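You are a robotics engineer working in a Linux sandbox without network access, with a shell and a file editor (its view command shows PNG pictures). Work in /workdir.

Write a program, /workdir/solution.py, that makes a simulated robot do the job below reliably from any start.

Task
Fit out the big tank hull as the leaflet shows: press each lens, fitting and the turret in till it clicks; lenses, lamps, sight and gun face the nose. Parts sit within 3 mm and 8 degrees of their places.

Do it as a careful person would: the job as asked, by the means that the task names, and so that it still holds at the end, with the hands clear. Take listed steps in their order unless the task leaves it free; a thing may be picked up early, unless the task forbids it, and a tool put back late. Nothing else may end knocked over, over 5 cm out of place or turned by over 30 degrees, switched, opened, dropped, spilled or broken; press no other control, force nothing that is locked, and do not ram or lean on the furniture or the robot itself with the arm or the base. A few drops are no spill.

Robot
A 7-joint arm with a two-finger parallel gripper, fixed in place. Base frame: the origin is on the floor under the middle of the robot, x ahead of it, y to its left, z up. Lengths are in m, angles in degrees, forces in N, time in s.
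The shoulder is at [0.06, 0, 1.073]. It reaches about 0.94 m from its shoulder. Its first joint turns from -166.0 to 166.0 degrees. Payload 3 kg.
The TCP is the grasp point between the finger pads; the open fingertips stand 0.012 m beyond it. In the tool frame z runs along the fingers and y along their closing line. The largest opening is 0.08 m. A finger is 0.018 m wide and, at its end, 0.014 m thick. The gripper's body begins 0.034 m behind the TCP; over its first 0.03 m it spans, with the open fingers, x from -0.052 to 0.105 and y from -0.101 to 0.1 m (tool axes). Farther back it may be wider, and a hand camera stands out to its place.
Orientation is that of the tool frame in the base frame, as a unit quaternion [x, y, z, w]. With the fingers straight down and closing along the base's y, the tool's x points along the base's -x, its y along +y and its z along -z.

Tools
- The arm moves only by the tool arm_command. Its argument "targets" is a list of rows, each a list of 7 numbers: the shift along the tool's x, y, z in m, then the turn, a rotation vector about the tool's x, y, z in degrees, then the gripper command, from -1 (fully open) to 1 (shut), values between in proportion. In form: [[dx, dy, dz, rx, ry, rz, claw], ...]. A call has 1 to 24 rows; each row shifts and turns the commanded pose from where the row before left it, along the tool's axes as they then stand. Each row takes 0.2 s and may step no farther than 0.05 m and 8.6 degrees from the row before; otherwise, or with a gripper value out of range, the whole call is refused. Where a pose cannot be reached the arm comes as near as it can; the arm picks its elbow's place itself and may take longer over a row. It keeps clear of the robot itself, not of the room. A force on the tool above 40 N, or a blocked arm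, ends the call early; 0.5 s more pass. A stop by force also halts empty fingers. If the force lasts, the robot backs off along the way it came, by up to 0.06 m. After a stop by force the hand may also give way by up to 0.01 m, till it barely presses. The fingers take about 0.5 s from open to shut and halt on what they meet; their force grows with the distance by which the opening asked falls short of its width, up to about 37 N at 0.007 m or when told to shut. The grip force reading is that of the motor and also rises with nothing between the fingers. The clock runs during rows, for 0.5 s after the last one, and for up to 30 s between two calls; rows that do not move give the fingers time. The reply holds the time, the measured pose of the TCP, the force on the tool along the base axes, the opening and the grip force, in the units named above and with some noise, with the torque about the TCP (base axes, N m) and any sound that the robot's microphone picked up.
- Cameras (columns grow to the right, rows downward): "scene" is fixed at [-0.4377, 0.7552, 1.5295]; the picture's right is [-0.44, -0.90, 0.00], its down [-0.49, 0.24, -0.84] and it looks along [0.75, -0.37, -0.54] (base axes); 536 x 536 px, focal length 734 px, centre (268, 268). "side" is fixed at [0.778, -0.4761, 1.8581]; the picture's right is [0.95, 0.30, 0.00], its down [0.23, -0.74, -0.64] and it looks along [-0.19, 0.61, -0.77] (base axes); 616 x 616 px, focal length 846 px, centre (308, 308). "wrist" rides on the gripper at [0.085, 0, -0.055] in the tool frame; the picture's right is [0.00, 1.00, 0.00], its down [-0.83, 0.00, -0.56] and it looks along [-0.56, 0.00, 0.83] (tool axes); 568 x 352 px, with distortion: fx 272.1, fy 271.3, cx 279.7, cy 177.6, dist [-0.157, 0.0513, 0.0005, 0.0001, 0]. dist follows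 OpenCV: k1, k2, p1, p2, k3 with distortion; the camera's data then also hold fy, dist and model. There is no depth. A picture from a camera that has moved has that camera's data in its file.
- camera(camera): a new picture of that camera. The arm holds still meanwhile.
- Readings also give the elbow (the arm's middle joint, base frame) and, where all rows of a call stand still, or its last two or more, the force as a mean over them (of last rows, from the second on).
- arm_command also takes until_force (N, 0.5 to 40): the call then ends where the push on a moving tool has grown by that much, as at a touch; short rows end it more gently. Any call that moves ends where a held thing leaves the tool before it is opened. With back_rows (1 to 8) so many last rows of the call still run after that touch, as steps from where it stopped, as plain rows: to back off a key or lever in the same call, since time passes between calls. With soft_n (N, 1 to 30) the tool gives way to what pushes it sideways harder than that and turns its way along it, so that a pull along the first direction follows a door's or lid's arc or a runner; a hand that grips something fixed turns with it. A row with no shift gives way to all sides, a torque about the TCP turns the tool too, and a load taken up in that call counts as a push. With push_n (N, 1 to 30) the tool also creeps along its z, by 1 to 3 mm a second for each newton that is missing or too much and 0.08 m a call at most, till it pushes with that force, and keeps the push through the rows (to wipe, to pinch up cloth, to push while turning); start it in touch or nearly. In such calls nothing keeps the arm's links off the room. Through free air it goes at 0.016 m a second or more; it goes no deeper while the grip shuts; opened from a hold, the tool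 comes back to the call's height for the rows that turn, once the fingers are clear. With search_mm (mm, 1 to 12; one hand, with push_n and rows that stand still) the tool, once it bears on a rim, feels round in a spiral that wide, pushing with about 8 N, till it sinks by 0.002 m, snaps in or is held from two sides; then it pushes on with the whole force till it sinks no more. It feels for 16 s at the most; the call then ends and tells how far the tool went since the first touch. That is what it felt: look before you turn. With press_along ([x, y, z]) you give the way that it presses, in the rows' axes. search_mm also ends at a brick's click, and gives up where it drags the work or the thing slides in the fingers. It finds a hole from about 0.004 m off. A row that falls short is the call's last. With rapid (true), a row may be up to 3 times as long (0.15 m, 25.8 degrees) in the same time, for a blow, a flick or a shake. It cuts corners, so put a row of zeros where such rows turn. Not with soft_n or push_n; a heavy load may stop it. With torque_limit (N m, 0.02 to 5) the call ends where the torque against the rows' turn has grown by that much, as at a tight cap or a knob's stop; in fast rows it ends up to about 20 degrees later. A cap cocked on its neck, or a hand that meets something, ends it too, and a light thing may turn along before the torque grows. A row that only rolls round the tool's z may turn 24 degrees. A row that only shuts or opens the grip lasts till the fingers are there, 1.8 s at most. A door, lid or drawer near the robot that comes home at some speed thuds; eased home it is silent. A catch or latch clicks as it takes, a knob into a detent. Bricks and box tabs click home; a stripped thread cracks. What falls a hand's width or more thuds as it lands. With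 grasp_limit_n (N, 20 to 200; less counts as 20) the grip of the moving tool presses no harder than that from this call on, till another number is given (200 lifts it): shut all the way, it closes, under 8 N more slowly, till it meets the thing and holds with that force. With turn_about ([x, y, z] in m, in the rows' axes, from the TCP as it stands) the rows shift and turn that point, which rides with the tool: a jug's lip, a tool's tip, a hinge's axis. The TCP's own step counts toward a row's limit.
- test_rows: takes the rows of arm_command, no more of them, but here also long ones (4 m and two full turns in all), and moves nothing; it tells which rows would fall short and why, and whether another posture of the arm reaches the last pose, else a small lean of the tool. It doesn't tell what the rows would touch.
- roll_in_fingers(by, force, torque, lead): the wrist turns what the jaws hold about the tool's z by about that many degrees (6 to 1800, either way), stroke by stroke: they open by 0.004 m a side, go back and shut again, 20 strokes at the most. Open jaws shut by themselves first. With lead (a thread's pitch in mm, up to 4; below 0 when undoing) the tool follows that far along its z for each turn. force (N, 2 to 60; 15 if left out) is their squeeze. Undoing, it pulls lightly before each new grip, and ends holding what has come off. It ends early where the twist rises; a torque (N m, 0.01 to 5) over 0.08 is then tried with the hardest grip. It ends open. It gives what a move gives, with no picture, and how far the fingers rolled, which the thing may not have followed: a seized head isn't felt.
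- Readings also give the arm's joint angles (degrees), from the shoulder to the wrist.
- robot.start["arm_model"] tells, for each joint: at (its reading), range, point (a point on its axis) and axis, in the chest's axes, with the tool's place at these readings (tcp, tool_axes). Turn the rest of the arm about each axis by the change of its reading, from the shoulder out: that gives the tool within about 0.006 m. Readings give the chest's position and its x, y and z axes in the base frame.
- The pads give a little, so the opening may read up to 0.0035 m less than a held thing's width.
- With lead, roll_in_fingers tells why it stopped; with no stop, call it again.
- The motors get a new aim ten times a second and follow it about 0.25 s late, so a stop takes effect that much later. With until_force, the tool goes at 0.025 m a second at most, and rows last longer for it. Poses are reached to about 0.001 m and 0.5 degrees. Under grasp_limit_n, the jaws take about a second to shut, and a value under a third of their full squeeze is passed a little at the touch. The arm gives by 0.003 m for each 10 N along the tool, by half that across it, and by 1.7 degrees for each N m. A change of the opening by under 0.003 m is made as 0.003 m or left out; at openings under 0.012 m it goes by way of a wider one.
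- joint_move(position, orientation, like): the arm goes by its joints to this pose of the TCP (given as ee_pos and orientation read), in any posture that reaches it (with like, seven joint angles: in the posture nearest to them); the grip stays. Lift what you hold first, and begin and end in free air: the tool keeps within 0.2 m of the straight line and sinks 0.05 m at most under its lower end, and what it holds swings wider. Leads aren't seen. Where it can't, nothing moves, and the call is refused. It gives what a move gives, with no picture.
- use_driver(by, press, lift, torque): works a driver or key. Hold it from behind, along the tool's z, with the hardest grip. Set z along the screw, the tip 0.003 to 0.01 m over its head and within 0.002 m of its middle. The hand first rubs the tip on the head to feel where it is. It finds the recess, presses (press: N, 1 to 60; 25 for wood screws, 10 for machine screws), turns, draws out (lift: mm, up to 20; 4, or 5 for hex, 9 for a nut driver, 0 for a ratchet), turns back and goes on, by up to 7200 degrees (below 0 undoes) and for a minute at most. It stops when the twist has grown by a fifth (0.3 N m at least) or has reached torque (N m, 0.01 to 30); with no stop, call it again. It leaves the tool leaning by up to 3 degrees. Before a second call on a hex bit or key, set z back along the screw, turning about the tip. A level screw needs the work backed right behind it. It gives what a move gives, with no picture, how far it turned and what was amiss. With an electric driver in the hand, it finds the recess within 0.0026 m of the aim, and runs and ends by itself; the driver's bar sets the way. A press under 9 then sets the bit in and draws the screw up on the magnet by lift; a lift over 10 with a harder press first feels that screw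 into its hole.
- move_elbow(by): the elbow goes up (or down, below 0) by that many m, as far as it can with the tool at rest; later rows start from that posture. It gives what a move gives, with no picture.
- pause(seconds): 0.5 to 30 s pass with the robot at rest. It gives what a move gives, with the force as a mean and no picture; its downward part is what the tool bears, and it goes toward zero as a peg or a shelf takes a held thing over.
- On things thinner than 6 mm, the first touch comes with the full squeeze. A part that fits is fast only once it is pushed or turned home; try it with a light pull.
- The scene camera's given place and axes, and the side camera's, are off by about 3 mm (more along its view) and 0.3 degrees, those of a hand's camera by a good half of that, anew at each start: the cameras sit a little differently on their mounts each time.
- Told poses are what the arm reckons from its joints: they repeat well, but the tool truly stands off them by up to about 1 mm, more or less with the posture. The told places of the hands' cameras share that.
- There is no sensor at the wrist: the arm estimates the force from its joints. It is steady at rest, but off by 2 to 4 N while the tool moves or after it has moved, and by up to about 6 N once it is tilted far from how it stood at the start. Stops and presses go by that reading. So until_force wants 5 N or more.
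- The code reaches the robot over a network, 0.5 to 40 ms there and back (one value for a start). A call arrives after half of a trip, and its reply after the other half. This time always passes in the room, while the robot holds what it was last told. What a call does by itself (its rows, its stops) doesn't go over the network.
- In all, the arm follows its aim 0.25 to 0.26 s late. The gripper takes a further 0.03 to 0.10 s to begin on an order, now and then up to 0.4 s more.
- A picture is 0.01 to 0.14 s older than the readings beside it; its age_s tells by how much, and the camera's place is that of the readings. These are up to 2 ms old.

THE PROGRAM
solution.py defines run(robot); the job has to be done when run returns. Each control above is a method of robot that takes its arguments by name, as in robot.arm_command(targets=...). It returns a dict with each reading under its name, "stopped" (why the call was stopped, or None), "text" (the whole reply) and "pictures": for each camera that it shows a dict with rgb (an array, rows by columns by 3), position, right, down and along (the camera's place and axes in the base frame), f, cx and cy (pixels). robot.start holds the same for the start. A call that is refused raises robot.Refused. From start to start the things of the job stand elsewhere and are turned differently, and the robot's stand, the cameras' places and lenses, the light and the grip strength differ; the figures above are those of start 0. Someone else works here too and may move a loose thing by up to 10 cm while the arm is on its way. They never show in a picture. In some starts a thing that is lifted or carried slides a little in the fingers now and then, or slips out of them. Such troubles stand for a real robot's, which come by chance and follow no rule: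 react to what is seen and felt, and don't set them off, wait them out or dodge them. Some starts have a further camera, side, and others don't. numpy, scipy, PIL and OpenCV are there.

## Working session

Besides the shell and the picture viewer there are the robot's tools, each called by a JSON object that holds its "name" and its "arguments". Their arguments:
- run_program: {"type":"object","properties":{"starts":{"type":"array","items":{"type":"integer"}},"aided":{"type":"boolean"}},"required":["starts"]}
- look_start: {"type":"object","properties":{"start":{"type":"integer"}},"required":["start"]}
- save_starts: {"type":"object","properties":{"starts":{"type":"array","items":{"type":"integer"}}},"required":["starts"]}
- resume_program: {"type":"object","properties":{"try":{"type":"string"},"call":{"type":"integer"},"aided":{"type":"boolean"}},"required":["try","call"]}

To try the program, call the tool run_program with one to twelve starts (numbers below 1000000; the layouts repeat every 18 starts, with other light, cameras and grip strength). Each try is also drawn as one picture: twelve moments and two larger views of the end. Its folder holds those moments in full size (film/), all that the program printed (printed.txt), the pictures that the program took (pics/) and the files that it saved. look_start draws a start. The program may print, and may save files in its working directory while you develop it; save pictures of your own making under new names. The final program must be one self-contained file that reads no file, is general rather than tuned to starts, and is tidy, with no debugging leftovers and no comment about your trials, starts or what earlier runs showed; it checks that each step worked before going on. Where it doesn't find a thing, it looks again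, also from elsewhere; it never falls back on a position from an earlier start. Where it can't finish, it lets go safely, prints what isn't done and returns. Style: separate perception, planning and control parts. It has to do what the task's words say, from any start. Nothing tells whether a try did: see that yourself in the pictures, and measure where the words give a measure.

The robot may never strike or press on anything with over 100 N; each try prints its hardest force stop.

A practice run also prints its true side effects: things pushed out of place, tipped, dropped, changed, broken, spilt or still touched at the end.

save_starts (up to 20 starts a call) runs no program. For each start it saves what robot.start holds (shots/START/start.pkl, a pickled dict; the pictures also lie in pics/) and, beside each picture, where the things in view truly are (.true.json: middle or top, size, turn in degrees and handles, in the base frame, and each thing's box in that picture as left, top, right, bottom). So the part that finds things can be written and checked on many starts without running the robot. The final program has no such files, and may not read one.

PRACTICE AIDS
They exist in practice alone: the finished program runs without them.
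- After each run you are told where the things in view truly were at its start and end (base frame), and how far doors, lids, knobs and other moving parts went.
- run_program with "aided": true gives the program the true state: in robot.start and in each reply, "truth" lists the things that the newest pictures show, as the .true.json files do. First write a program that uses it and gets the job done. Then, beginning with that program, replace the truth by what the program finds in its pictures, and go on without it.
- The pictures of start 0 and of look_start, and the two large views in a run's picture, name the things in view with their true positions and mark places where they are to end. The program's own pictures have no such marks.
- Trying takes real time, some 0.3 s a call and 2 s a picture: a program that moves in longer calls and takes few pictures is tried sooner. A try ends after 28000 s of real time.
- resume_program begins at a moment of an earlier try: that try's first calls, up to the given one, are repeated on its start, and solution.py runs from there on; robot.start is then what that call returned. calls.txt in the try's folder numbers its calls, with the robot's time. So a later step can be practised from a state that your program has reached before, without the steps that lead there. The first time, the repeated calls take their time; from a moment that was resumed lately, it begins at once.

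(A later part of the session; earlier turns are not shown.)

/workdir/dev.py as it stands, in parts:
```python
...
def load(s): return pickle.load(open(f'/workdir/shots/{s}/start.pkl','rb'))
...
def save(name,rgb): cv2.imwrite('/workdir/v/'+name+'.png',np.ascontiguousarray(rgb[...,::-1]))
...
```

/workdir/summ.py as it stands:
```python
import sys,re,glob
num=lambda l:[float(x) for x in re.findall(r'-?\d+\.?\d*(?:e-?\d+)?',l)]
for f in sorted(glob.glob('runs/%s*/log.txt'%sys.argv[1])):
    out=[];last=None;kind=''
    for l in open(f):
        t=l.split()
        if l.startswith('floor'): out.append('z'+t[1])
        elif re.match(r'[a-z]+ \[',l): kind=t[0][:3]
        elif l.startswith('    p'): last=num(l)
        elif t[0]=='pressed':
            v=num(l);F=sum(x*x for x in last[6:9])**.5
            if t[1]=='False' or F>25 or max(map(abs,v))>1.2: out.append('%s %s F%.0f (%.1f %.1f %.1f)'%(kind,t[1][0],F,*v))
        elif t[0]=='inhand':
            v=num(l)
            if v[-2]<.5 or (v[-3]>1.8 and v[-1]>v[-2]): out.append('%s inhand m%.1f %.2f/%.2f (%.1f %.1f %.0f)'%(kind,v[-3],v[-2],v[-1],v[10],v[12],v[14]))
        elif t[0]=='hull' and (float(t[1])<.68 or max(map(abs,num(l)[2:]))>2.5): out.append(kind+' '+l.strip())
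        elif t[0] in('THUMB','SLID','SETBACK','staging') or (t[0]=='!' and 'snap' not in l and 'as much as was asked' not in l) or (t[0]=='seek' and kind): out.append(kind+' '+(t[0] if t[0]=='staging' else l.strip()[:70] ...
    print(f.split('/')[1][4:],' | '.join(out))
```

```bash
cd /workdir; python3 summ.py 017 | cut -c1-900; for s in 55 59 67; do echo == $s; grep -n -B14 -A14 "left the tool" runs/017_start$s/log.txt | head -42 | cut -c1-220; done
```

```text
start55  hull 0.903 392 [0.557 -0.324 -0.333] z 741.1 |  hull 0.904 322 [0.171 -0.094 -0.016] z 741.1 |  hull 0.932 220 [-0.372 0.524 0.113] z 741.2 | z741.1 | len hull 0.913 127 [0.182 0.171 0.188] z 741.4 | len hull 0.882 203 [0.040 -0.432 0.127] z 741.5 | len ! stopped in row 2: the held thing left the tool; the commanded pose i | len SETBACK a move was stopped: stopped in row 2: the held thing left the  | len SETBACK no loose lens was found | len SETBACK no loose lens was found | len SETBACK no loose lens was found | len SETBACK no loose lens was found | len SETBACK no loose lens was found | len SETBACK no loose lens was found | lam hull 0.884 147 [0.141 0.419 -0.396] z 741.1 | lam hull 0.751 173 [-0.035 -0.705 0.231] z 741.4 | loc hull 0.862 312 [-0.190 0.763 0.357] z 741.7 | loc T F18 (0.6 -0.9 -1.3) | loc hull 0.805 318 [0.162 -0.506 -0.434] z 741.3 | gri hull 0.843 407 [-0.645 0.
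start56  hull 0.901 372 [-0.123 0.876 -0.963] z 742.1 |  hull 0.891 357 [-0.156 -0.007 -0.140] z 742.0 |  hull 0.871 286 [0.440 -0.490 -0.002] z 742.0 | z742.0 | len hull 0.833 132 [0.199 0.126 0.406] z 742.4 | len hull 0.842 234 [-0.893 0.125 -0.580] z 741.8 | lam hull 0.911 180 [1.035 -0.056 0.529] z 742.3 | lam hull 0.825 200 [-0.561 0.028 -0.123] z 742.2 | loc hull 0.829 269 [0.636 -0.149 0.010] z 742.2 | loc hull 0.796 314 [-0.012 0.140 0.347] z 742.6 | gri inhand m4.0 0.41/0.92 (-0.5 3.5 -2) | gri SLID | gri hull 0.777 247 [-0.145 -0.175 -0.461] z 742.1 | gri hull 0.73 300 [0.143 -0.201 0.574] z 742.7 | dru hull 0.807 238 [-0.453 0.449 -0.227] z 742.4 | dru hull 0.785 326 [-0.248 0.034 0.304] z 742.7 | tur inhand m0.7 0.32/0.29 (0.1 -1.2 -1) | tur hull 0.671 146 [-0.280 -1.287 -0.672] z 742.1 | cup hull 0.71 482 [0.925 -0.353 0.167] z 742.2 | sig hull 0.807 440 [-0.983 0.384 -0.342
start57  hull 0.945 380 [0.091 1.235 -0.021] z 741.9 |  hull 0.921 356 [0.305 -0.154 -0.648] z 741.3 |  hull 0.895 286 [-0.298 -0.587 -0.130] z 741.1 | z741.3 | len inhand m0.6 0.41/0.56 (1.0 -0.7 4) | len hull 0.852 155 [0.022 -0.148 0.491] z 741.6 | len inhand m0.6 0.45/0.63 (0.3 -0.4 4) | len hull 0.837 246 [-0.213 0.237 -0.462] z 741.2 | lam hull 0.889 198 [0.067 -0.079 0.627] z 741.8 | lam hull 0.857 231 [0.341 -0.189 0.217] z 742.0 | loc hull 0.832 286 [-0.595 0.208 -0.361] z 741.6 | loc hull 0.841 321 [-0.066 -0.146 -0.253] z 741.4 | gri hull 0.825 263 [0.076 -0.532 0.414] z 741.8 | gri hull 0.824 295 [0.012 0.695 -0.384] z 741.4 | dru hull 0.774 261 [-0.372 0.065 0.446] z 741.9 | dru hull 0.846 390 [0.494 0.083 -0.354] z 741.5 | tur inhand m0.0 0.49/0.49 (-0.1 -0.2 0) | tur hull 0.874 239 [0.249 0.048 -0.347] z 741.2 | cup hull 0.854 391 [-0.184 -0.002 0.402] z 741.6 | sig hull 0
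start59  hull 0.911 380 [0.002 -0.013 -0.521] z 741.8 |  hull 0.887 355 [-0.033 0.221 -0.602] z 741.2 |  hull 0.909 286 [0.348 -0.369 0.044] z 741.2 | z741.2 | len inhand m0.6 0.48/0.65 (1.7 -1.2 3) | len hull 0.855 138 [-0.118 -0.392 0.622] z 741.8 | len hull 0.82 245 [-0.400 -0.240 -0.135] z 741.7 | lam hull 0.913 196 [0.643 -0.570 0.099] z 741.8 | lam hull 0.865 215 [-0.366 0.330 -0.044] z 741.7 | loc hull 0.861 288 [0.423 0.096 0.220] z 742.0 | loc hull 0.793 319 [-0.528 0.341 -0.420] z 741.5 | loc T F14 (0.2 0.0 1.6) | gri hull 0.841 276 [0.108 -0.319 0.131] z 741.7 | gri hull 0.825 292 [0.637 -0.172 -0.018] z 741.7 | dru hull 0.662 198 [0.100 -0.370 0.037] z 741.7 | dru hull 0.786 336 [-0.917 0.435 -0.146] z 741.5 | tur staging | tur ! stopped in row 4: the held thing left the tool; the commanded pose i | tur SETBACK a move was stopped: stopped in row 4: the held thing left the  | 
start60  hull 0.871 380 [0.283 0.360 -0.769] z 742.4 |  hull 0.844 360 [0.205 -0.062 -0.103] z 742.3 |  hull 0.833 287 [0.266 -0.306 -0.277] z 742.1 | z742.3 | len hull 0.813 155 [-0.282 -1.218 -0.354] z 741.7 | len hull 0.797 232 [0.175 0.885 0.921] z 742.6 | lam hull 0.829 193 [-0.232 -0.243 0.092] z 742.7 | lam hull 0.766 205 [0.217 0.160 -0.508] z 742.2 | loc hull 0.761 289 [0.121 0.429 0.193] z 742.4 | loc hull 0.769 316 [0.012 0.170 -0.392] z 742.0 | gri hull 0.799 268 [-0.229 -0.103 0.347] z 742.4 | gri hull 0.694 301 [0.750 0.192 -0.226] z 742.1 | dru hull 0.795 244 [-0.777 0.311 0.268] z 742.4 | dru hull 0.718 326 [-0.208 -0.462 -0.237] z 742.2 | tur inhand m0.3 0.41/0.40 (0.2 0.0 0) | tur hull 0.824 222 [-1.8 -0.5 -0.2] z 742.0 | cup hull 0.712 473 [0.383 0.636 -0.102] z 741.9 | sig hull 0.764 475 [0.036 -0.491 0.089] z 742.0
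start62  hull 0.95 380 [0.327 0.271 -0.696] z 741.0 |  hull 0.893 354 [0.115 0.248 0.134] z 741.1 |  hull 0.913 286 [-0.290 0.027 -0.035] z 741.1 | z741.1 | len inhand m1.0 0.42/0.49 (2.6 -1.9 2) | len hull 0.899 129 [-0.165 0.281 0.346] z 741.4 | len inhand m0.6 0.49/0.68 (1.2 -1.0 4) | len hull 0.868 227 [0.231 -0.515 -0.195] z 741.2 | lam hull 0.873 181 [-0.276 0.022 0.126] z 741.4 | lam hull 0.896 201 [0.244 -0.001 0.093] z 741.5 | loc hull 0.838 284 [-0.393 0.055 -0.077] z 741.4 | loc hull 0.859 319 [0.037 -0.449 -0.018] z 741.4 | gri hull 0.783 263 [-0.224 0.000 0.355] z 741.7 | gri hull 0.752 298 [-0.060 0.176 0.186] z 741.9 | gri T F20 (0.2 0.6 -1.2) | dru hull 0.709 258 [-0.655 0.310 -0.223] z 741.7 | dru hull 0.746 394 [0.538 -0.017 -0.117] z 741.6 | tur inhand m0.6 0.42/0.55 (-3.3 1.0 -0) | tur hull 0.729 255 [-0.151 -0.363 -0.311] z 741.3 | tur F F32 (-4.6 -4.0 5.7) | tur hul
start63  hull 0.942 380 [0.289 0.659 -0.488] z 741.3 |  hull 0.908 357 [-0.202 -0.131 -0.144] z 741.2 |  hull 0.927 286 [-0.335 -0.076 -0.113] z 741.1 | z741.2 | len hull 0.775 160 [0.264 -0.033 0.393] z 741.5 | len hull 0.861 251 [0.070 -0.003 -0.164] z 741.3 | lam hull 0.9 209 [0.084 -0.224 -0.072] z 741.2 | lam hull 0.853 231 [0.078 0.306 0.346] z 741.6 | loc hull 0.872 352 [-0.259 -0.282 -0.052] z 741.5 | loc hull 0.841 309 [0.443 -0.176 -0.009] z 741.5 | gri hull 0.88 274 [-0.783 -0.067 0.171] z 741.7 | gri hull 0.774 288 [0.118 0.219 0.197] z 741.9 | dru inhand m2.4 0.67/0.68 (-0.6 1.2 1) | dru hull 0.724 196 [-0.090 0.064 -0.141] z 741.7 | dru hull 0.823 334 [0.347 -0.175 -0.110] z 741.6 | tur staging | tur inhand m8.4 0.56/0.65 (2.8 6.6 2) | tur hull 0.809 256 [-0.305 0.145 -0.487] z 741.1 | cup hull 0.795 487 [-0.308 0.044 0.127] z 741.3 | sig hull 0.841 477 [0.528 -0.327 0.348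]
start66  hull 0.894 369 [0.738 -0.287 -0.247] z 741.8 |  hull 0.903 360 [0.086 0.651 -0.652] z 741.1 |  hull 0.896 288 [-0.103 -0.380 -0.318] z 740.8 | z741.1 | len hull 0.858 134 [-0.285 -0.258 0.516] z 741.3 | len hull 0.84 238 [-0.008 0.227 -0.250] z 741.1 | lam hull 0.874 175 [-0.083 -0.028 0.783] z 741.8 | lam T F16 (0.4 0.3 -1.4) | lam hull 0.89 209 [-0.277 -0.077 -0.201] z 741.6 | loc hull 0.833 263 [0.483 -0.246 0.075] z 741.7 | loc hull 0.824 301 [-0.428 0.064 -0.117] z 741.6 | gri hull 0.806 258 [0.083 -0.328 0.163] z 741.8 | gri hull 0.81 294 [-0.512 0.745 -0.361] z 741.4 | dru hull 0.853 238 [0.450 -0.008 -0.201] z 741.2 | dru hull 0.806 355 [-0.102 -0.125 0.237] z 741.4 | tur inhand m0.1 0.44/0.44 (0.4 -0.4 0) | tur hull 0.864 198 [-1.428 -0.805 0.017] z 741.5 | cup hull 0.817 366 [-0.653 0.615 0.610] z 742.1 | sig hull 0.847 457 [0.762 -0.850 -0.719] z 741.3
start67  hull 0.864 381 [0.023 0.058 -0.927] z 742.2 |  hull 0.838 321 [-0.046 0.074 -0.052] z 742.2 |  hull 0.881 226 [-0.111 0.311 -0.102] z 742.1 | z742.2 | len inhand m0.7 0.38/0.60 (1.4 -1.1 3) | len hull 0.88 142 [-0.448 -0.039 -0.090] z 742.0 | len hull 0.906 202 [0.578 -0.040 0.034] z 742.0 | len ! stopped in row 3: the held thing left the tool; the commanded pose i | len SETBACK a move was stopped: stopped in row 3: the held thing left the  | len SETBACK no loose lens was found | len SETBACK no loose lens was found | len SETBACK no loose lens was found | len SETBACK no loose lens was found | len SETBACK no loose lens was found | len SETBACK no loose lens was found | lam hull 0.848 171 [0.305 1.171 0.207] z 742.2 | lam inhand m1.0 0.20/0.56 (-0.8 -0.6 -2) | lam hull 0.737 175 [-0.174 -0.338 -0.027] z 742.2 | loc hull 0.758 269 [0.464 0.443 -0.119] z 742.1 | loc T F14 (0.7 0.2 -1.
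start68  hull 0.863 380 [-0.317 0.297 -1.267] z 741.5 |  hull 0.844 346 [0.296 0.096 -0.050] z 741.5 |  hull 0.874 286 [0.044 0.015 -0.476] z 741.0 | z741.5 | len hull 0.835 127 [-0.582 0.363 0.703] z 741.7 | len hull 0.747 233 [0.401 -0.198 0.111] z 741.8 | lam hull 0.849 172 [-0.009 -0.229 -0.305] z 741.5 | lam hull 0.78 205 [0.269 0.008 0.076] z 741.6 | loc hull 0.726 263 [-0.253 -0.118 -0.091] z 741.5 | loc hull 0.743 303 [-0.176 0.483 -0.050] z 741.4 | gri hull 0.743 257 [-0.064 -0.540 0.213] z 741.6 | gri hull 0.727 282 [0.210 -0.227 -0.047] z 741.6 | dru inhand m0.9 0.49/0.51 (1.8 -1.2 5) | dru hull 0.794 238 [-0.308 0.481 -0.218] z 741.4 | dru hull 0.74 311 [0.078 0.149 0.376] z 741.7 | tur inhand m1.5 0.28/0.22 (2.5 -2.2 0) | tur hull 0.686 172 [-1.3 -1.7 -0.5] z 741.2 | cup hull 0.706 361 [0.165 0.332 0.251] z 741.5 | sig hull 0.772 461 [0.145 0.172 -0.003] z 741.5
start69  hull 0.875 392 [0.056 0.195 -0.189] z 741.0 |  hull 0.888 322 [0.107 0.060 -0.674] z 740.3 |  hull 0.879 232 [0.012 0.130 0.808] z 741.1 | z741.0 | len inhand m0.4 0.48/0.59 (1.2 -1.1 2) | len hull 0.814 140 [-0.282 -0.214 0.252] z 741.3 | len hull 0.859 249 [0.166 -0.248 0.065] z 741.4 | lam hull 0.88 183 [0.276 0.238 -0.331] z 741.1 | lam hull 0.793 198 [0.096 -0.382 -0.231] z 740.8 | loc hull 0.832 357 [-0.445 0.394 0.054] z 740.9 | loc hull 0.822 326 [0.496 -0.124 -0.225] z 740.7 | gri hull 0.854 419 [-0.795 0.101 0.334] z 741.0 | gri inhand m5.0 0.81/0.88 (3.0 0.1 11) | gri hull 0.761 306 [0.248 0.198 -0.014] z 741.0 | dru hull 0.799 204 [-0.237 0.312 -0.186] z 740.8 | dru hull 0.803 401 [0.528 -0.638 -0.119] z 740.7 | tur inhand m1.1 0.24/0.26 (0.7 -1.8 -1) | tur hull 0.66 153 [-0.043 0.582 0.470] z 741.2 | cup hull 0.755 375 [-0.257 -0.060 0.058] z 741.2 | sig hull 0.834 
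start70  hull 0.934 380 [1.070 -0.213 -0.368] z 740.7 |  hull 0.9 350 [0.105 0.181 0.143] z 740.8 |  hull 0.93 286 [0.293 0.157 -0.046] z 740.8 | z740.8 | len hull 0.894 132 [-0.076 -0.449 0.375] z 741.2 | len hull 0.838 222 [-0.195 -0.013 -0.592] z 740.6 | lam hull 0.864 177 [-0.299 0.028 0.788] z 741.4 | lam hull 0.848 197 [0.642 0.157 -0.389] z 741.0 | loc hull 0.875 263 [-0.514 -0.186 0.518] z 741.5 | loc hull 0.865 296 [0.255 -0.094 -0.261] z 741.2 | gri hull 0.826 258 [-0.461 -0.047 0.917] z 742.1 | gri T F17 (0.5 0.2 -1.4) | gri hull 0.785 289 [0.491 -0.157 -0.778] z 741.4 | dru hull 0.762 244 [-0.428 0.149 0.177] z 741.5 | dru hull 0.863 314 [0.591 0.447 -0.367] z 741.2 | tur inhand m0.0 0.46/0.46 (0.4 -0.2 0) | tur hull 0.927 206 [-1.9 -1.8 0.0] z 741.2 | cup hull 0.858 352 [-0.028 -0.054 0.278] z 741.5 | cup T F15 (-0.9 -0.8 1.5) | sig hull 0.881 453 [-0.021 0.305 -0.419] z 741
== 55
35-  hull 0.882 203 [0.040 -0.432 0.127] z 741.5
36-  lined up 0.46 0.139 [39.6 38.5 -10.0 99.4 8.8 43.4 -15.7]
37-    p [0.0 0.0 -1.6] [-0.3 0.3 -2.4] [-0.600 0.200 -0.400] 15.1
38-    p [0.0 0.0 -3.2] [0.0 -0.1 -3.6] [1.000 0.500 -0.600] 15.1
39-    p [0.0 0.0 -4.8] [0.5 -0.2 -5.2] [0.100 -0.100 0.100] 15.1
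40-    p [0.0 0.0 -6.4] [0.6 0.0 -5.6] [-0.6 -0.4 2.6] 15.1
41-    p [0.0 0.0 -8.0] [0.9 0.1 -5.6] [-1.3 -0.4 6.1] 15.1
42-    p [-0.1 -0.0 -9.6] [0.9 0.1 -5.6] [-0.5 -0.3 7.2] 15.1
43-    p [-0.2 -0.1 -11.2] [1.0 0.2 -5.7] [-1.7 -0.9 10.9] 15.1
44-    p [-0.4 -0.2 -12.8] [0.8 0.3 -5.9] [-2.8 -1.3 13.2] 15.1
45-  ! None snap
46-    p [-0.6 -0.3 -14.4] [0.5 -0.2 -6.8] [-2.6 -1.4 15.7] 15.1
47-    eased [0.5 -0.2 -6.8] [0.8 1.3 3.4]
48-  pressed True [0.175 0.497 -0.705]
49:  ! stopped in row 2: the held thing left the tool; the commanded pose is now the measured one pop
50:SETBACK a move was stopped: stopped in row 2: the held thing left the tool; the commanded pose is now the measured one
51-  stock turret 0.65 grille 0.79 drum 0.87 drum 0.85 locker 0.71 locker 0.65 grille 0.80
52-  stock drum 0.84 drum 0.91 grille 0.82 locker 0.70 locker 0.64
53-  stock locker 0.63 lamp 0.63 lamp 0.65
54-  stock drum 0.79 drum 0.82
55-  stock turret 0.76 drum 0.86 grille 0.92 locker 0.88
56-  stock drum 0.93 grille 0.84 cupola 0.63 locker 0.86 lamp 0.66
57-  stock turret 0.84 drum 0.70
58-  stock turret 0.70 grille 0.83 locker 0.74 sight 0.69 lamp 0.73
59-  stock locker 0.68 grille 0.73 lamp 0.74
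60-  stock drum 0.83 cupola 0.76
61-  stock turret 0.80 grille 0.84 drum 0.84
62-  stock drum 0.80 grille 0.84 lamp 0.72 locker 0.65
63-  stock turret 0.72 grille 0.89 drum 0.80 locker 0.80
64-  stock locker 0.61 lamp 0.76 sight 0.69
== 59
191-    p [0.0 0.0 -6.4] [0.4 1.0 -3.7] [0.4 0.6 3.8] 16
192-    p [0.0 0.1 -8.0] [0.5 1.1 -3.8] [-0.4 -2.0 7.6] 16
193-    p [0.0 -0.1 -9.6] [0.4 1.0 -4.2] [-0.6 -3.0 9.3] 16
194-    p [-0.1 -0.4 -11.2] [0.5 0.9 -4.3] [0.0 -0.8 11.7] 16
195-    p [-0.1 -0.5 -12.8] [0.5 1.0 -4.4] [-0.6 -2.8 15.0] 16
196-  ! None snap
197-    p [-0.1 -0.8 -14.4] [0.8 0.8 -5.0] [0.1 -3.9 15.3] 16
198-    eased [0.9 0.9 -5.0] [-2.1 -3.9 5.6]
199-  pressed True [0.725 -0.323 -0.234]
200-turret [628.5 674.7 745.7] None
201-  staging [548.5 594.7 745.4] 0.0064
202-  stock turret 0.60
203-  close look 0.603 0.371 0.185 [628.2 674.5 745.8] -6.62 [27.2 62.5 25.4 70.9 -6.2 30.6 -42.4]
204-  gripped 5.2 [0.065 -0.335 -0.575] [-0.040 -0.043 -0.033] [0.800 -0.100 1.100]
205:  ! stopped in row 4: the held thing left the tool; the commanded pose is now the measured one None
206:SETBACK a move was stopped: stopped in row 4: the held thing left the tool; the commanded pose is now the measured one
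207-LOST at [592.3 638.6 819.8]
208-  stock +turret 0.75
209-turret [618.2 642.9 745.5] (16, 0.0545, 31)
210-  stock turret 0.64
211-  close look 0.636 0.474 0.318 [617.9 642.9 745.9] -12.1 [29.1 62.7 25.0 71.8 -6.0 23.3 -36.5]
212-  gripped 53.8 [-0.499 0.170 0.538] [-0.023 -0.085 0.164] [0.300 0.400 1.300]
213-  inhand 0.692 39 [0.346 -0.018 -0.247] [-0.043 0.108 -0.066] 0.675 40 [0.8 0.0 -1.5] [-0.033 -0.805 -0.048] 0.971 0.305 0.295
214-  hull 0.677 161 [0.598 -0.827 0.686] z 742.2
215-  lined up 1.27 0.314 [31.6 37.8 33.6 119.3 -8.2 2.6 -32.1]
216-    p [0.0 0.0 -1.6] [-0.300 0.100 -1.000] [0.000 0.900 0.000] 53.8
217-    p [0.0 0.0 -3.2] [-0.3 0.2 -2.6] [0.300 0.800 1.000] 53.8
218-    p [0.0 0.0 -4.8] [-0.2 0.3 -4.3] [-0.200 1.300 1.500] 53.8
219-    p [0.0 0.0 -6.4] [-0.2 0.4 -5.7] [0.300 0.700 0.700] 53.8
220-    p [0.0 0.0 -8.0] [-0.2 0.4 -7.2] [1.400 1.200 0.600] 53.8
== 67
34-  hull 0.906 202 [0.578 -0.040 0.034] z 742.0
35-  lined up 0.495 0.146 [42.5 49.8 -12.1 79.1 12.0 52.9 -7.2]
36-    p [0.0 0.0 -1.6] [0.200 0.500 -1.400] [-0.600 -0.600 0.400] 15.3
37-    p [0.0 0.0 -3.2] [0.1 0.9 -2.9] [-1.000 -0.500 0.700] 15.3
38-    p [0.0 0.0 -4.8] [0.0 0.8 -4.5] [-1.7 -0.4 1.8] 15.3
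39-    p [0.0 0.0 -6.4] [0.0 0.8 -4.6] [-2.7 -1.1 4.4] 15.3
40-    p [-0.3 -0.1 -8.0] [-0.1 0.7 -4.6] [-0.5 0.3 6.3] 15.3
41-    p [-0.3 -0.1 -9.6] [-0.1 0.9 -4.7] [-2.6 -2.1 9.0] 15.3
42-    p [-0.6 -0.3 -11.2] [-0.1 0.8 -4.7] [-2.7 -1.1 11.6] 15.3
43-    p [-0.9 -0.4 -12.8] [-0.1 0.8 -4.8] [-3.8 -1.7 13.5] 15.3
44-  ! None snap
45-    p [-1.2 -0.6 -14.4] [0.0 0.5 -5.6] [-5.2 -3.1 15.4] 15.3
46-    eased [0.0 0.5 -5.6] [-0.4 -0.8 3.8]
47-  pressed True [0.039 0.066 -0.288]
48:  ! stopped in row 3: the held thing left the tool; the commanded pose is now the measured one pop
49:SETBACK a move was stopped: stopped in row 3: the held thing left the tool; the commanded pose is now the measured one
50-  stock locker 0.63 drum 0.73 locker 0.69 grille 0.78
51-  stock grille 0.76 drum 0.68 drum 0.88 locker 0.69 -locker 0.63 +locker 0.67
52-  stock locker 0.59 locker 0.51
53-  stock
54-  stock turret 0.70 drum 0.90 grille 0.89 locker 0.81
55-  stock grille 0.82 cupola 0.65 drum 0.76 lamp 0.65 locker 0.86
56-  stock grille 0.80 locker 0.67 lamp 0.75 sight 0.66
57-  stock turret 0.77 grille 0.91 drum 0.82
58-  stock drum 0.95 cupola 0.76
59-  stock drum 0.77 locker 0.62 lamp 0.61
60-  stock turret 0.71 grille 0.80 lamp 0.70 locker 0.68
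61-  stock grille 0.82 drum 0.84 cupola 0.63 locker 0.70 lamp 0.68
62-  stock turret 0.73 locker 0.58 lamp 0.65 sight 0.74
63-  stock turret 0.71 drum 0.82 grille 0.85 locker 0.79
```

```bash
cd /workdir; sed -i 's/max(map(abs,num(l)\[2:\]))>2.5/max(map(abs,num(l)[2:5]))>2.5/; s/float(t\[1\])<.68/float(t[1])<.64/; s/if v\[-2\]<.5 or (v\[-3\]>1.8 and v\[-1\]>v\[-2\])/if v[-3]>1.8 and v[-1]>v[-2]/; s/max(map(abs,v))>1.2/max(map(abs,v))>1.6/' summ.py; python3 summ.py 017 | cut -c1-1200; sed -n 38,58p runs/017_start55/calls.txt | cut -c1-260; ls runs/017_start55 runs/017_start55/pics | head -30
```

```text
start55 z741.1 | len ! stopped in row 2: the held thing left the tool; the commanded pose i | len SETBACK a move was stopped: stopped in row 2: the held thing left the  | len SETBACK no loose lens was found | len SETBACK no loose lens was found | len SETBACK no loose lens was found | len SETBACK no loose lens was found | len SETBACK no loose lens was found | len SETBACK no loose lens was found | tur inhand m4.7 0.40/0.49 (-2.4 1.0 2) | tur T F20 (2.9 2.4 -0.0)
start56 z742.0 | gri inhand m4.0 0.41/0.92 (-0.5 3.5 -2) | gri SLID
start57 z741.3
start59 z741.2 | tur staging | tur ! stopped in row 4: the held thing left the tool; the commanded pose i | tur SETBACK a move was stopped: stopped in row 4: the held thing left the 
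start60 z742.3
start62 z741.1 | tur F F32 (-4.6 -4.0 5.7) | tur THUMB True [-0.0 0.9 3.5]
start63 z741.2 | dru inhand m2.4 0.67/0.68 (-0.6 1.2 1) | tur staging | tur inhand m8.4 0.56/0.65 (2.8 6.6 2)
start66 z741.1
start67 z742.2 | len ! stopped in row 3: the held thing left the tool; the commanded pose i | len SETBACK a move was stopped: stopped in row 3: the held thing left the  | len SETBACK no loose lens was found | len SETBACK no loose lens was found | len SETBACK no loose lens was found | len SETBACK no loose lens was found | len SETBACK no loose lens was found | len SETBACK no loose lens was found | gri inhand m9.6 0.63/0.76 (4.2 1.1 18) | gri T F15 (0.8 0.3 -1.9) | dru hull 0.622 196 [-0.269 0.190 -0.545] z 742.1 | cup SETBACK the cupola was not where it had been | cup SETBACK the cupola was not where it had been | cup SETBACK the hand met something on its way to the cupola | cup SETBACK the hand met something on its way to the cupola | cup SETBACK the hand met something on its way to the cupola | cup SETBACK the hand met something on its way to the cupola | cup SETBACK the hand met something on its way to the cupola | cup SETBACK the hand met something on its way to the cupola | sig F F30 (-0.8 -0.7 -2.0) | sig THUMB False [1.306 0.521 0.606]
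start68 z741.5
start69 z741.0 | gri inhand m5.0 0.81/0.88 (3.0 0.1 11)
start70 z740.8
38 56.6 s arm_command
39 57.4 s arm_command
40 58.1 s arm_command
41 58.8 s arm_command
42 59.6 s arm_command
43 60.3 s arm_command
44 61.1 s arm_command
45 61.8 s arm_command
46 63.5 s arm_command
47 64.6 s arm_command
48 66.5 s arm_command
49 66.6 s camera
50 68.8 s arm_command
51 70.6 s arm_command
52 71.3 s arm_command
53 72.3 s arm_command
54 73.2 s arm_command
55 78.6 s arm_command
56 79.7 s arm_command
57 79.7 s camera
58 80.8 s arm_command
runs/017_start55:
calls.txt
film
film.png
log.txt
pics
printed.txt
solution.py

runs/017_start55/pics:
000_scene.json
000_scene.png
000_side.json
000_side.png
000_wrist.json
000_wrist.png
001_scene.json
001_scene.png
002_side.json
002_side.png
004_wrist.json
004_wrist.png
007_wrist.json
007_wrist.png
009_wrist.json
009_wrist.png
012_wrist.json
012_wrist.png
014_wrist.json
014_wrist.png
```

```bash
cd /workdir; ls runs/017_start55/pics/*wrist.png | sed -n 10,24p | xargs -n1 basename | tr '\n' ' '; sed -n 1,36p runs/017_start55/log.txt | grep -v "^    p" | cut -c1-200; sed -n 58,76p runs/017_start55/calls.txt; echo; sed -n 26,34p runs/017_start67/log.txt| cut -c1-200
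```

```text
024_wrist.png 026_wrist.png 029_wrist.png 039_wrist.png 058_wrist.png 068_wrist.png 086_wrist.png 089_wrist.png 091_wrist.png 094_wrist.png 096_wrist.png 099_wrist.png 101_wrist.png 104_wrist.png 106_wrist.png seek hull 0.906 [0.607 0.281 0.741] 131
  hull 0.903 392 [0.557 -0.324 -0.333] z 741.1
  hull 0.904 322 [0.171 -0.094 -0.016] z 741.1
  hull 0.932 220 [-0.372 0.524 0.113] z 741.2
floor 741.1 [0.765 0.138 0.741] [0.493 0.474 0.741]
  stock +turret 0.76 +drum 0.88 +locker 0.79 +lamp 0.81 +grille 0.76 +lens 0.70 +sight 0.69
  stock turret 0.84 drum 0.87 grille 0.90
  stock +grille 0.88 +drum 0.86 +locker 0.79 +lamp 0.79 +lens 0.66 +cupola 0.66
  stock drum 0.87 cupola 0.78
lens [646.1 105.5 744.8] (9, np.float64(0.016), 0)
  stock grille 0.78 locker 0.80 lamp 0.74 lens 0.55 sight 0.67
  close look 0.547 0.793 0.155 [646.6 104.8 744.8] -48.3 [25.8 32.2 -15.2 116.4 15.1 33.1 -41.6]
  gripped 15.1 [0.073 -0.367 -0.270] [-0.066 -0.148 0.007] [0.600 0.600 -1.300]
  inhand 1 10 [-0.535 0.000 -0.726] [0.010 0.429 -0.007] 0.8 10 [2.3 0.0 -2.3] [0.0 2.3 -0.0] 0.962 0.6 0.476
  hull 0.913 127 [0.182 0.171 0.188] z 741.4
  lined up 0.397 0.101 [9.3 43.2 19.3 95.5 -18.7 45.0 -183.4]
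  ! None snap
    eased [0.0 0.2 -7.6] [-4.8 -0.2 6.3]
  pressed True [0.100 0.024 -0.854]
lens [457.7 377.2 744.9] (5, np.float64(0.016), 0)
  stock lamp 0.69 lens 0.80
  close look 0.799 0.783 0.61 [456.9 377.4 744.9] -44.6 [18.6 27.8 23.4 126.4 -22.8 29.6 -164.9]
  gripped 15.1 [-0.318 -0.273 0.458] [-0.300 0.123 -0.135] [-2.3 -0.4 0.1]
  inhand 1 8 [-0.085 -0.000 -0.176] [-0.003 -0.218 0.003] 1 8 [0.357 -0.000 -0.699] [-0.003 -1.418 0.003] 0.161 0.7 0.689
  hull 0.882 203 [0.040 -0.432 0.127] z 741.5
  lined up 0.46 0.139 [39.6 38.5 -10.0 99.4 8.8 43.4 -15.7]
58 80.8 s arm_command
59 81.6 s arm_command
60 82.4 s arm_command
61 83.1 s arm_command
62 83.9 s arm_command
63 84.6 s arm_command
64 85.4 s arm_command
65 86.1 s arm_command
66 86.8 s arm_command
67 87.6 s arm_command
68 88.3 s arm_command
69 89.0 s arm_command
70 90.3 s arm_command
71 91.0 s arm_command
72 92.5 s arm_command
73 92.6 s camera
74 95.9 s arm_command
75 96.0 s camera
76 99.6 s arm_command

    p [-0.9 -0.4 -14.4] [0.1 0.3 -5.6] [-4.1 -2.2 16.1] 15.3
    eased [0.2 0.3 -5.6] [-1.7 -1.1 4.9]
  pressed True [0.125 -0.277 -0.414]
lens [407.3 448.3 745.8] (3, np.float64(0.016), 0)
  stock lamp 0.59 lens 0.85 -locker 0.80 +locker 0.85
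  close look 0.851 0.795 0.109 [406.8 447.7 745.8] -56.9 [28.1 30.0 23.0 122.4 -22.1 31.2 -145.8]
  gripped 15.3 [0.169 0.076 0.812] [-0.318 0.264 -0.129] [0.900 -0.200 -0.400]
  inhand 1 8 [-0.297 0.000 -0.292] [0.002 0.238 -0.002] 1 8 [-1.7 0.0 1.1] [0.0 1.9 -0.0] 0.26 0.648 0.674
  hull 0.906 202 [0.578 -0.040 0.034] z 742.0
```

```bash
cd /workdir; cat > x6.py <<'EOF'

def run(robot):
    s=robot.start
    print(s.get('text','')[:400])
    def cmd(rows,**k):
        r=robot.arm_command(targets=rows,**k); print(np.round(r['ee_pos'],4),r['opening'],r['finger_force'],r['contact_force'],r['stopped'],r.get('heard')); return r
    c=1-0.019/0.04
    cmd([[0,0,0,0,0,0,c]])
    robot.camera(camera='wrist')
    cmd([[0,0,0,0,0,0,c]])
    for i in range(4): cmd([[0,0,-0.002,0,0,0,c]])
    robot.camera(camera='wrist')
EOF
cat lib.py x6.py > solution.py
```

```text
(no output)
```

{"name": "resume_program", "arguments": {"try": "017_start55", "call": 69}}

```text
start 55: the program ran to its end; ended at 94 s after 8 calls; force stops 0; side effects: none; picture: runs/018_start55/film.png
truly, at the start (base frame, m): big tank hull middle [0.606, 0.281, 0.769], turned 131.0 degrees; foil lens block middle [0.457, 0.378, 0.752], turned -45.0 degrees; foil lens block middle [0.647, 0.105, 0.752], turned -48.0 degrees; model headlamp middle [0.408, 0.434, 0.753], turned -57.0 degrees; model headlamp middle [0.691, 0.065, 0.753], turned -32.0 degrees; big stowage locker middle [0.517, 0.431, 0.752], turned -46.0 degrees; big stowage locker middle [0.69, 0.161, 0.752], turned -46.0 degrees; engine grille middle [0.461, 0.495, 0.752], turned -54.0 degrees; engine grille middle [0.746, 0.211, 0.752], turned -38.0 degrees; model fuel drum middle [0.578, 0.491, 0.756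], turned -43.0 degrees; model fuel drum middle [0.792, 0.26, 0.756], turned -47.0 degrees; big gun turret middle [0.82, 0.127, 0.767], turned -42.0 degrees; foil gun sight middle [0.738, 0.02, 0.753], turned -47.0 degrees; round cupola middle [0.525, 0.551, 0.751], turned -49.0 degrees; blue kitting tray middle [0.491, 0.468, 0.747], turned -49.0 degrees
truly, at the end (base frame, m): big tank hull middle [0.606, 0.281, 0.769], turned 131.0 degrees; foil lens block middle [0.633, 0.339, 0.8], turned 131.0 degrees; foil lens block middle [0.667, 0.299, 0.8], turned 131.0 degrees; model headlamp middle [0.408, 0.434, 0.753], turned -57.0 degrees; model headlamp middle [0.691, 0.065, 0.753], turned -32.0 degrees; big stowage locker middle [0.517, 0.431, 0.752], turned -46.0 degrees; big stowage locker middle [0.69, 0.161, 0.752], turned -46.0 degrees; engine grille middle [0.461, 0.495, 0.752], turned -54.0 degrees; engine grille middle [0.746, 0.211, 0.752], turned -38.0 degrees; model fuel drum middle [0.578, 0.491, 0.756], turned -43.0 degrees; model fuel drum middle [0.792, 0.26, 0.756], turned -47.0 degrees; big gun turret middle [0.82, 0.127, 0.767], turned -42.0 degrees; foil gun sight middle [0.738, 0.02, 0.753], turned -47.0 degrees; round cupola middle [0.525, 0.551, 0.751], turned -49.0 degrees; blue kitting tray middle [0.491, 0.468, 0.747], turned -49.0 degrees; leaflet middle [0.871, 0.426, 0.883], turned -43.0 degrees
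t: 89.0
ee_pos: [0.634, 0.3388, 0.8103]
orientation: [-0.349, 0.937, 0.001, -0.001]
contact_force: [0.9, 1.4, 3.7]
wrist_torque: [-0.06, -0.37, 0.14]
opening: 0.0151
finger_force: 34.5
joint angles: [40.0, 41.4, -10.5, 99.0, 10.9, 40.7, -17.0]
elbow: [0.2759, 0.162, 1.256]
joints allow a turn about the tool's z of: [160.0, -230.0]
chest position: [-0.0, -0.0001, 1.0729]
chest axes: [[1.0, 0.0, 0.0
[0.6337 0.3386 0.8085] 0.0209 20.8 [-0.5, 0.8, -0.7] None None
[0.6338 0.3386 0.8086] 0.0209 20.8 [-0.6, 1.0, -0.7] None None
[0.6339 0.3387 0.8111] 0.0189 0.1 [-0.5, 1.1, -0.6] stopped in row 1: the held thing left the tool; the commanded pose is now the measured one None
[0.634  0.3385 0.8133] 0.0189 0.0 [0.4, -0.5, -0.8] None None
[0.6341 0.3386 0.8154] 0.0189 0.0 [0.4, 0.6, -2.0] None None
[0.6339 0.3386 0.8173] 0.0189 0.0 [0.2, 0.6, -2.7] None None
```

```bash
cd /workdir; grep -n -A70 "^cupola" runs/017_start67/log.txt | grep -v "^[0-9]*-    p" | head -50 | cut -c1-200; grep -n -A40 "^sight" runs/017_start67/log.txt | cut -c1-160 | head -60; ls runs/017_start67/pics/*wrist.png | tail -16 | xargs -n1 basename | tr '\n' ' '
```

```text
513:cupola [509.5 604.1 745.3] (0, 0.019, 0)
514-  stock -cupola 0.00 +cupola 0.78
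515-  close look 1.72e-05 1.34 3.81e-16 [509.9 605.4 745.3] 13 [75.7 62.0 -34.0 69.6 35.4 58.2 -20.4]
516-SETBACK the cupola was not where it had been
517:cupola [471.1 603.2 745.9] (0, 0.019, 0)
518-  stock -cupola 0.01 +cupola 0.77
519-  close look 0.00733 3.5 8.66e-16 [473.7 600.9 745.9] 13 [80.5 58.0 -34.3 77.9 35.9 55.1 -19.7]
520-SETBACK the cupola was not where it had been
521:cupola [456.4 603.7 745.8] (0, 0.019, 0)
522-  stock cupola 0.78
523-  close look 0.775 0.396 1.73e-15 [456.1 603.6 745.8] 10 [83.2 57.0 -35.4 80.7 36.9 54.2 -16.9]
524-  ! stopped in row 7: the force on the tool changed by as much as was asked; the commanded pose now lies on the row's line, as far along as the tool got None
525-SETBACK the hand met something on its way to the cupola
526:cupola [456.1 603.6 745.8] (0, 0.019, 0)
527-  stock cupola 0.79
528-  close look 0.791 0.758 3.82e-15 [456.6 604.1 745.8] 10 [82.4 56.7 -34.6 80.5 36.0 54.1 -16.4]
529-  ! stopped in row 7: the force on the tool changed by as much as was asked; the commanded pose now lies on the row's line, as far along as the tool got None
530-SETBACK the hand met something on its way to the cupola
531:cupola [456.6 604.1 745.8] (0, 0.019, 0)
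532-  stock cupola 0.81
533-  close look 0.81 0.481 2.63e-15 [457.1 604.3 745.8] 10 [81.9 56.4 -33.7 80.5 35.3 53.8 -16.0]
534-  ! stopped in row 7: the force on the tool changed by as much as was asked; the commanded pose now lies on the row's line, as far along as the tool got None
535-SETBACK the hand met something on its way to the cupola
536:cupola [457.1 604.3 745.8] (0, 0.019, 0)
537-  stock cupola 0.77
538-  close look 0.765 0.856 2.36e-15 [457.3 605.2 745.8] 10 [81.6 56.1 -33.1 80.8 34.3 53.3 -15.5]
539-  ! stopped in row 6: the force on the tool changed by as much as was asked; the commanded pose now lies on the row's line, as far along as the tool got None
540-SETBACK the hand met something on its way to the cupola
541:cupola [457.3 605.2 745.8] (0, 0.019, 0)
542-  stock cupola 0.79
543-  close look 0.786 0.751 1.13e-15 [457.6 605.8 745.8] 10 [80.6 55.9 -32.1 80.2 33.5 53.7 -15.2]
544-  ! stopped in row 7: the force on the tool changed by as much as was asked; the commanded pose now lies on the row's line, as far along as the tool got None
545-SETBACK the hand met something on its way to the cupola
546:cupola [457.6 605.8 745.8] (0, 0.019, 0)
547-  stock cupola 0.79
548-  close look 0.792 0.72 1.64e-15 [458.1 606.4 745.7] 10 [80.2 55.8 -31.3 80.1 32.4 53.1 -14.5]
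549-  ! stopped in row 7: the force on the tool changed by as much as was asked; the commanded pose now lies on the row's line, as far along as the tool got None
550-SETBACK the hand met something on its way to the cupola
551-sight [760.1 61.1 744.4] (6, np.float64(0.0141), 0)
552-  stock sight 0.72
553-  close look 0.718 0.793 0.342 [759.9 61.9 744.4] -64.9 [35.8 55.2 -39.2 86.4 40.4 53.4 -40.9]
554-  gripped 13.3 [-0.101 -0.274 0.624] [-0.174 -0.273 0.256] [0.7 1.8 -0.4]
555-  inhand 0.833 12 [-0.414 -0.082 -0.461] [-0.007 0.191 -0.019] 0.917 12 [0.056 -0.062 -1.212] [-0.003 -1.422 -0.017] 0.391 0.612 0.664
556-  hull 0.762 437 [-0.237 -0.264 0.247] z 742.7
557-  lined up 0.258 0.135 [34.7 41.2 -5.3 91.5 5.0 48.1 -186.5]
574-    eased [-0.3 -0.4 -7.1] [-0.8 0.4 4.4]
575-  pressed False [-0.8 -0.7 -2.0]
576-  ! None snap
577-  hull 0.741 479 [-0.021 0.243 -0.290] z 742.4
593-    eased [1.2 0.4 -7.1] [-2.4 -1.2 5.7]
551:sight [760.1 61.1 744.4] (6, np.float64(0.0141), 0)
552-  stock sight 0.72
553-  close look 0.718 0.793 0.342 [759.9 61.9 744.4] -64.9 [35.8 55.2 -39.2 86.4 40.4 53.4 -40.9]
554-  gripped 13.3 [-0.101 -0.274 0.624] [-0.174 -0.273 0.256] [0.7 1.8 -0.4]
555-  inhand 0.833 12 [-0.414 -0.082 -0.461] [-0.007 0.191 -0.019] 0.917 12 [0.056 -0.062 -1.212] [-0.003 -1.422 -0.017] 0.391 0.612 0.664
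556-  hull 0.762 437 [-0.237 -0.264 0.247] z 742.7
557-  lined up 0.258 0.135 [34.7 41.2 -5.3 91.5 5.0 48.1 -186.5]
558-    p [0.0 0.0 -1.6] [0.200 -0.200 -1.100] [0.400 0.300 0.000] 13.3
559-    p [0.0 0.0 -3.2] [0.0 0.0 -2.3] [0.700 -0.100 -0.300] 13.3
560-    p [0.0 0.0 -4.8] [0.1 -0.2 -3.9] [0.400 -0.400 0.400] 13.3
561-    p [0.0 0.0 -6.4] [-0.1 -0.2 -5.5] [-0.4 -0.1 1.8] 13.3
562-    p [0.0 0.0 -8.0] [-0.1 -0.2 -5.6] [-1.6 -1.0 4.8] 13.3
563-    p [-0.2 -0.1 -9.6] [-0.1 -0.2 -5.6] [-3.1 -1.9 8.0] 13.3
564-    p [-0.5 -0.3 -11.2] [-0.1 -0.2 -5.6] [-4.3 -2.4 10.2] 13.3
565-    p [-0.9 -0.5 -12.8] [-0.2 -0.3 -5.7] [-4.6 -1.6 12.9] 13.3
566-    p [-1.4 -0.7 -14.4] [-0.2 -0.3 -5.7] [-2.9 -1.8 14.1] 13.3
567-    p [-1.6 -0.9 -16.0] [-0.3 -0.4 -7.2] [-4.0 -3.0 15.7] 13.3
568-    p [-2.1 -1.2 -17.6] [-0.3 -0.4 -7.2] [-4.0 -2.5 18.1] 13.3
569-    p [-2.5 -1.4 -19.2] [-0.3 -0.4 -7.2] [-1.5 -1.3 20.4] 13.3
570-    p [-2.6 -1.6 -20.8] [-0.3 -0.4 -7.2] [-2.3 -1.6 22.5] 13.3
571-    p [-2.8 -1.7 -22.4] [-0.3 -0.4 -7.2] [-3.7 -2.7 26.0] 13.3
572-    p [-3.2 -2.0 -24.0] [-0.3 -0.5 -7.2] [-3.1 -0.7 27.2] 13.3
573-    p [-3.5 -2.1 -25.6] [-0.4 -0.5 -7.3] [-1.8 -1.4 30.1] 13.3
574-    eased [-0.3 -0.4 -7.1] [-0.8 0.4 4.4]
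575-  pressed False [-0.8 -0.7 -2.0]
576-  ! None snap
577-  hull 0.741 479 [-0.021 0.243 -0.290] z 742.4
578-    p [0.0 0.0 -1.6] [0.1 -0.1 -2.0] [-0.400 -0.400 0.700] 0
579-    p [0.0 0.0 -3.2] [-0.1 0.0 -3.3] [-0.400 -0.700 1.300] 0
580-    p [0.0 0.0 -4.8] [0.0 0.2 -5.6] [-1.300 -0.900 1.200] 0
581-    p [0.0 0.0 -6.4] [0.0 0.0 -6.6] [-1.300 -0.800 1.100] 0
582-    p [0.0 0.0 -8.0] [0.0 0.1 -7.1] [-2.1 -1.2 4.0] 0
583-    p [-0.2 -0.1 -9.6] [0.0 0.1 -7.1] [-3.3 -1.8 6.9] 0
584-    p [-0.5 -0.3 -11.2] [0.0 0.2 -7.1] [-2.0 -2.2 8.4] 0
585-    p [-0.7 -0.5 -12.8] [0.1 0.1 -7.0] [-1.7 -0.8 11.2] 0
586-    p [-0.9 -0.6 -14.4] [0.1 0.1 -7.0] [-3.4 -1.4 15.0] 0
587-    p [-1.2 -0.7 -16.0] [0.2 0.1 -7.0] [-4.2 -1.8 16.6] 0
588-    p [-1.7 -0.9 -17.6] [0.1 0.0 -7.0] [-1.5 -0.6 19.5] 0
589-    p [-1.8 -1.0 -19.2] [0.3 -0.1 -7.0] [-1.9 -0.5 21.9] 0
590-    p [-2.0 -1.0 -20.8] [0.4 0.0 -7.0] [-3.5 -0.7 25.4] 0
591-    p [-2.4 -1.1 -22.4] [0.5 0.1 -7.1] [-2.4 -1.2 29.1] 0
852_wrist.png 859_wrist.png 875_wrist.png 883_wrist.png 906_wrist.png 908_wrist.png 910_wrist.png 915_wrist.png 920_wrist.png 925_wrist.png 930_wrist.png 935_wrist.png 940_wrist.png 948_wrist.png 971_wrist.png 995_wrist.png 
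```

```bash
cd /workdir; python3 - <<'EOF'
from PIL import Image
ims=[Image.open('runs/017_start67/pics/%s_wrist.png'%n) for n in (906,908,910,940)]
W=Image.new('RGB',(1136,704))
for i,m in enumerate(ims): W.paste(m,((i%2)*568,(i//2)*352))
W.save('v/a.png')
EOF
```

```text
(no output)
```

View /workdir/v/a.png

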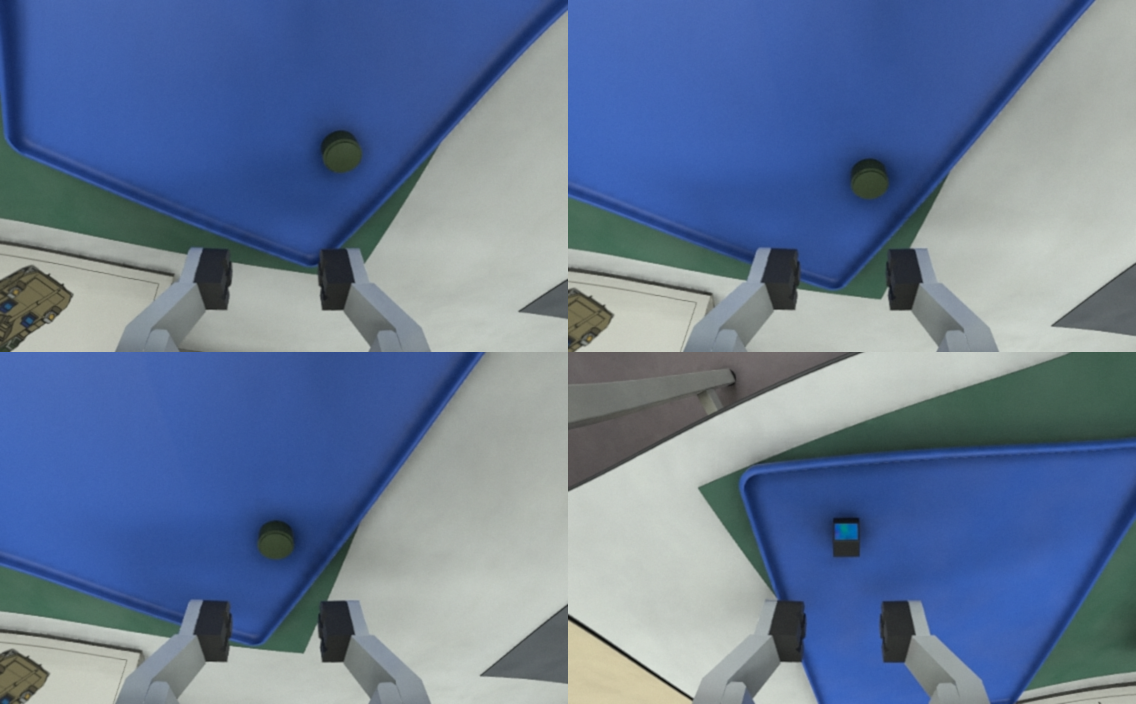

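```bash
cd /workdir; cat ds.py dev.py rp.py | head -90; python3 - <<'EOF'
import json,glob,collections
c=collections.Counter()
for f in glob.glob('shots/*/pics/*.true.json')+glob.glob('shots/*/*.true.json'):
    d=json.load(open(f))
    L=d if isinstance(d,list) else d.get('things',d)
    for t in L:
        if 'tray' in t['name'] or 'leaflet' in t['name']: c[(t['name'],tuple(t['size']))]+=1; ex=t
print(c); print(ex)
EOF
```

```text
import dev,pickle,glob
from lib import *
np.set_printoptions(suppress=True,precision=2,linewidth=200)
ALL=pickle.load(open('/workdir/layouts.pkl','rb'))
KEY={'lens':'lens','lamp':'lamp','locker':'locker','grille':'grille','drum':'drum','turret':'turret','cupola':'cupola','sight':'sight','hull':'hull'}
def things(start):
    out=[]
    for x in ALL[start%18]:
        for k in KEY:
            if k in x['name']:
                P=make_pose([*x['centre'][:2],.7415 if k=='hull' else .7452],turn(Z,x['yaw']))
                if k=='turret': P=P@make_pose([0,.0475,0])
                if not any(k==n and np.linalg.norm(P[:3,3]-Q[:3,3])<.01 for n,Q in out): out.append((k,P))
    return out
def data(tags=None):
    for f in sorted(glob.glob('/workdir/runs/012_*/data.pkl')):
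        s=int(f.split('start')[1].split('/')[0]);out,T=pickle.load(open(f,'rb'))
        for i,(tag,d,cam,tool,w) in enumerate(out):
            if tags is None or tag in tags: yield s,i,tag,Picture(d,cam,tool,w)
import pickle,json,cv2,numpy as np
def load(s): return pickle.load(open(f'/workdir/shots/{s}/start.pkl','rb'))
def truth(s):
    names={}
    for c in ['scene','side','wrist']:
        try: T=json.load(open(f'/workdir/shots/{s}/pics/000_{c}.true.json'))['things']
        except FileNotFoundError: continue
        for x in T: names[(x['name'],tuple(x['centre']))]=x
    return list(names.values())
def pic(path):
    p=json.load(open(path.replace('.png','.json')))
    p={k:(np.array(v) if isinstance(v,list) else v) for k,v in p.items()}
    p['rgb']=cv2.imread(path)[...,::-1].copy(); return p
def proj(p,X):
    X=np.asarray(X,float)-p['position']
    x=X@p['right'];y=X@p['down'];z=X@p['along']
    x=x/z;y=y/z
    if 'dist' in p:
        k1,k2,p1,p2,k3=p['dist'];r2=x*x+y*y;g=1+k1*r2+k2*r2*r2+k3*r2**3
        x,y=x*g+2*p1*x*y+p2*(r2+2*x*x),y*g+p1*(r2+2*y*y)+2*p2*x*y
    return np.stack([p['f']*x+p['cx'],p.get('fy',p['f'])*y+p['cy']],-1)
def ray(p,uv):
    uv=np.asarray(uv,float)
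    x=(uv[...,0]-p['cx'])/p['f'];y=(uv[...,1]-p['cy'])/p.get('fy',p['f'])
    if 'dist' in p:
        k1,k2,p1,p2,k3=p['dist'];x0,y0=x,y
        for _ in range(20):
            r2=x*x+y*y;g=1+k1*r2+k2*r2*r2+k3*r2**3
            x,y=(x0-2*p1*x*y-p2*(r2+2*x*x))/g,(y0-p1*(r2+2*y*y)-2*p2*x*y)/g
    d=x[...,None]*p['right']+y[...,None]*p['down']+p['along']
    return d/np.linalg.norm(d,axis=-1,keepdims=True)
def tri(obs):
    A=np.zeros((3,3));b=np.zeros(3)
    for p,uv in obs:
        d=ray(p,uv);M=np.eye(3)-np.outer(d,d);A+=M;b+=M@p['position']
    return np.linalg.solve(A,b)
def onz(p,uv,z):
    d=ray(p,uv);return p['position']+d*((z-p['position'][2])/d[...,2])[...,None]
def save(name,rgb): cv2.imwrite('/workdir/v/'+name+'.png',np.ascontiguousarray(rgb[...,::-1]))
import glob
def wrists(run): return [pic(f) for f in sorted(glob.glob(f'/workdir/runs/{run}*/pics/*wrist.png'))]
def sheet(name,I,cols,k=1.0,labels=None):
    I=[cv2.resize(np.ascontiguousarray(i),None,fx=k,fy=k,interpolation=cv2.INTER_CUBIC) for i in I]
    h=max(i.shape[0] for i in I);w=max(i.shape[1] for i in I)
    I=[cv2.copyMakeBorder(i,0,h-i.shape[0],0,w-i.shape[1],cv2.BORDER_CONSTANT) for i in I]
    for n,i in enumerate(I): cv2.putText(i,str(n if labels is None else labels[n]),(3,16),0,0.55,(255,255,0),1,cv2.LINE_AA)
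    while len(I)%cols: I.append(np.zeros_like(I[0]))
    save(name,np.vstack([np.hstack(I[r:r+cols]) for r in range(0,len(I),cols)]))
from pfit import *
def rpic(run,i,opening=.08):
    d=glob.glob(f'/workdir/runs/{run}*')[0]
    M=locate_hand_camera(dev.pic(d+'/pics/000_wrist.png'),.08)
    w=dev.pic(d+'/pics/%03d_wrist.png'%i);T=Picture(w).pose@inverse(CAMERA_MOUNT)
    return Picture(w,T@M,T,opening)
Counter({('blue kitting tray', (0.2, 0.26, 0.011)): 87, ('blue kitting tray', (0.22, 0.3, 0.011)): 9, ('leaflet', (0.42, 0.145, 0.287)): 6})
{'name': 'blue kitting tray', 'centre': [0.481, 0.481, 0.747], 'size': [0.2, 0.26, 0.011], 'yaw': -39.0, 'tilt': 0, 'foot_top_z': [0.741, 0.753], 'box': [0, 374, 272, 512]}
```

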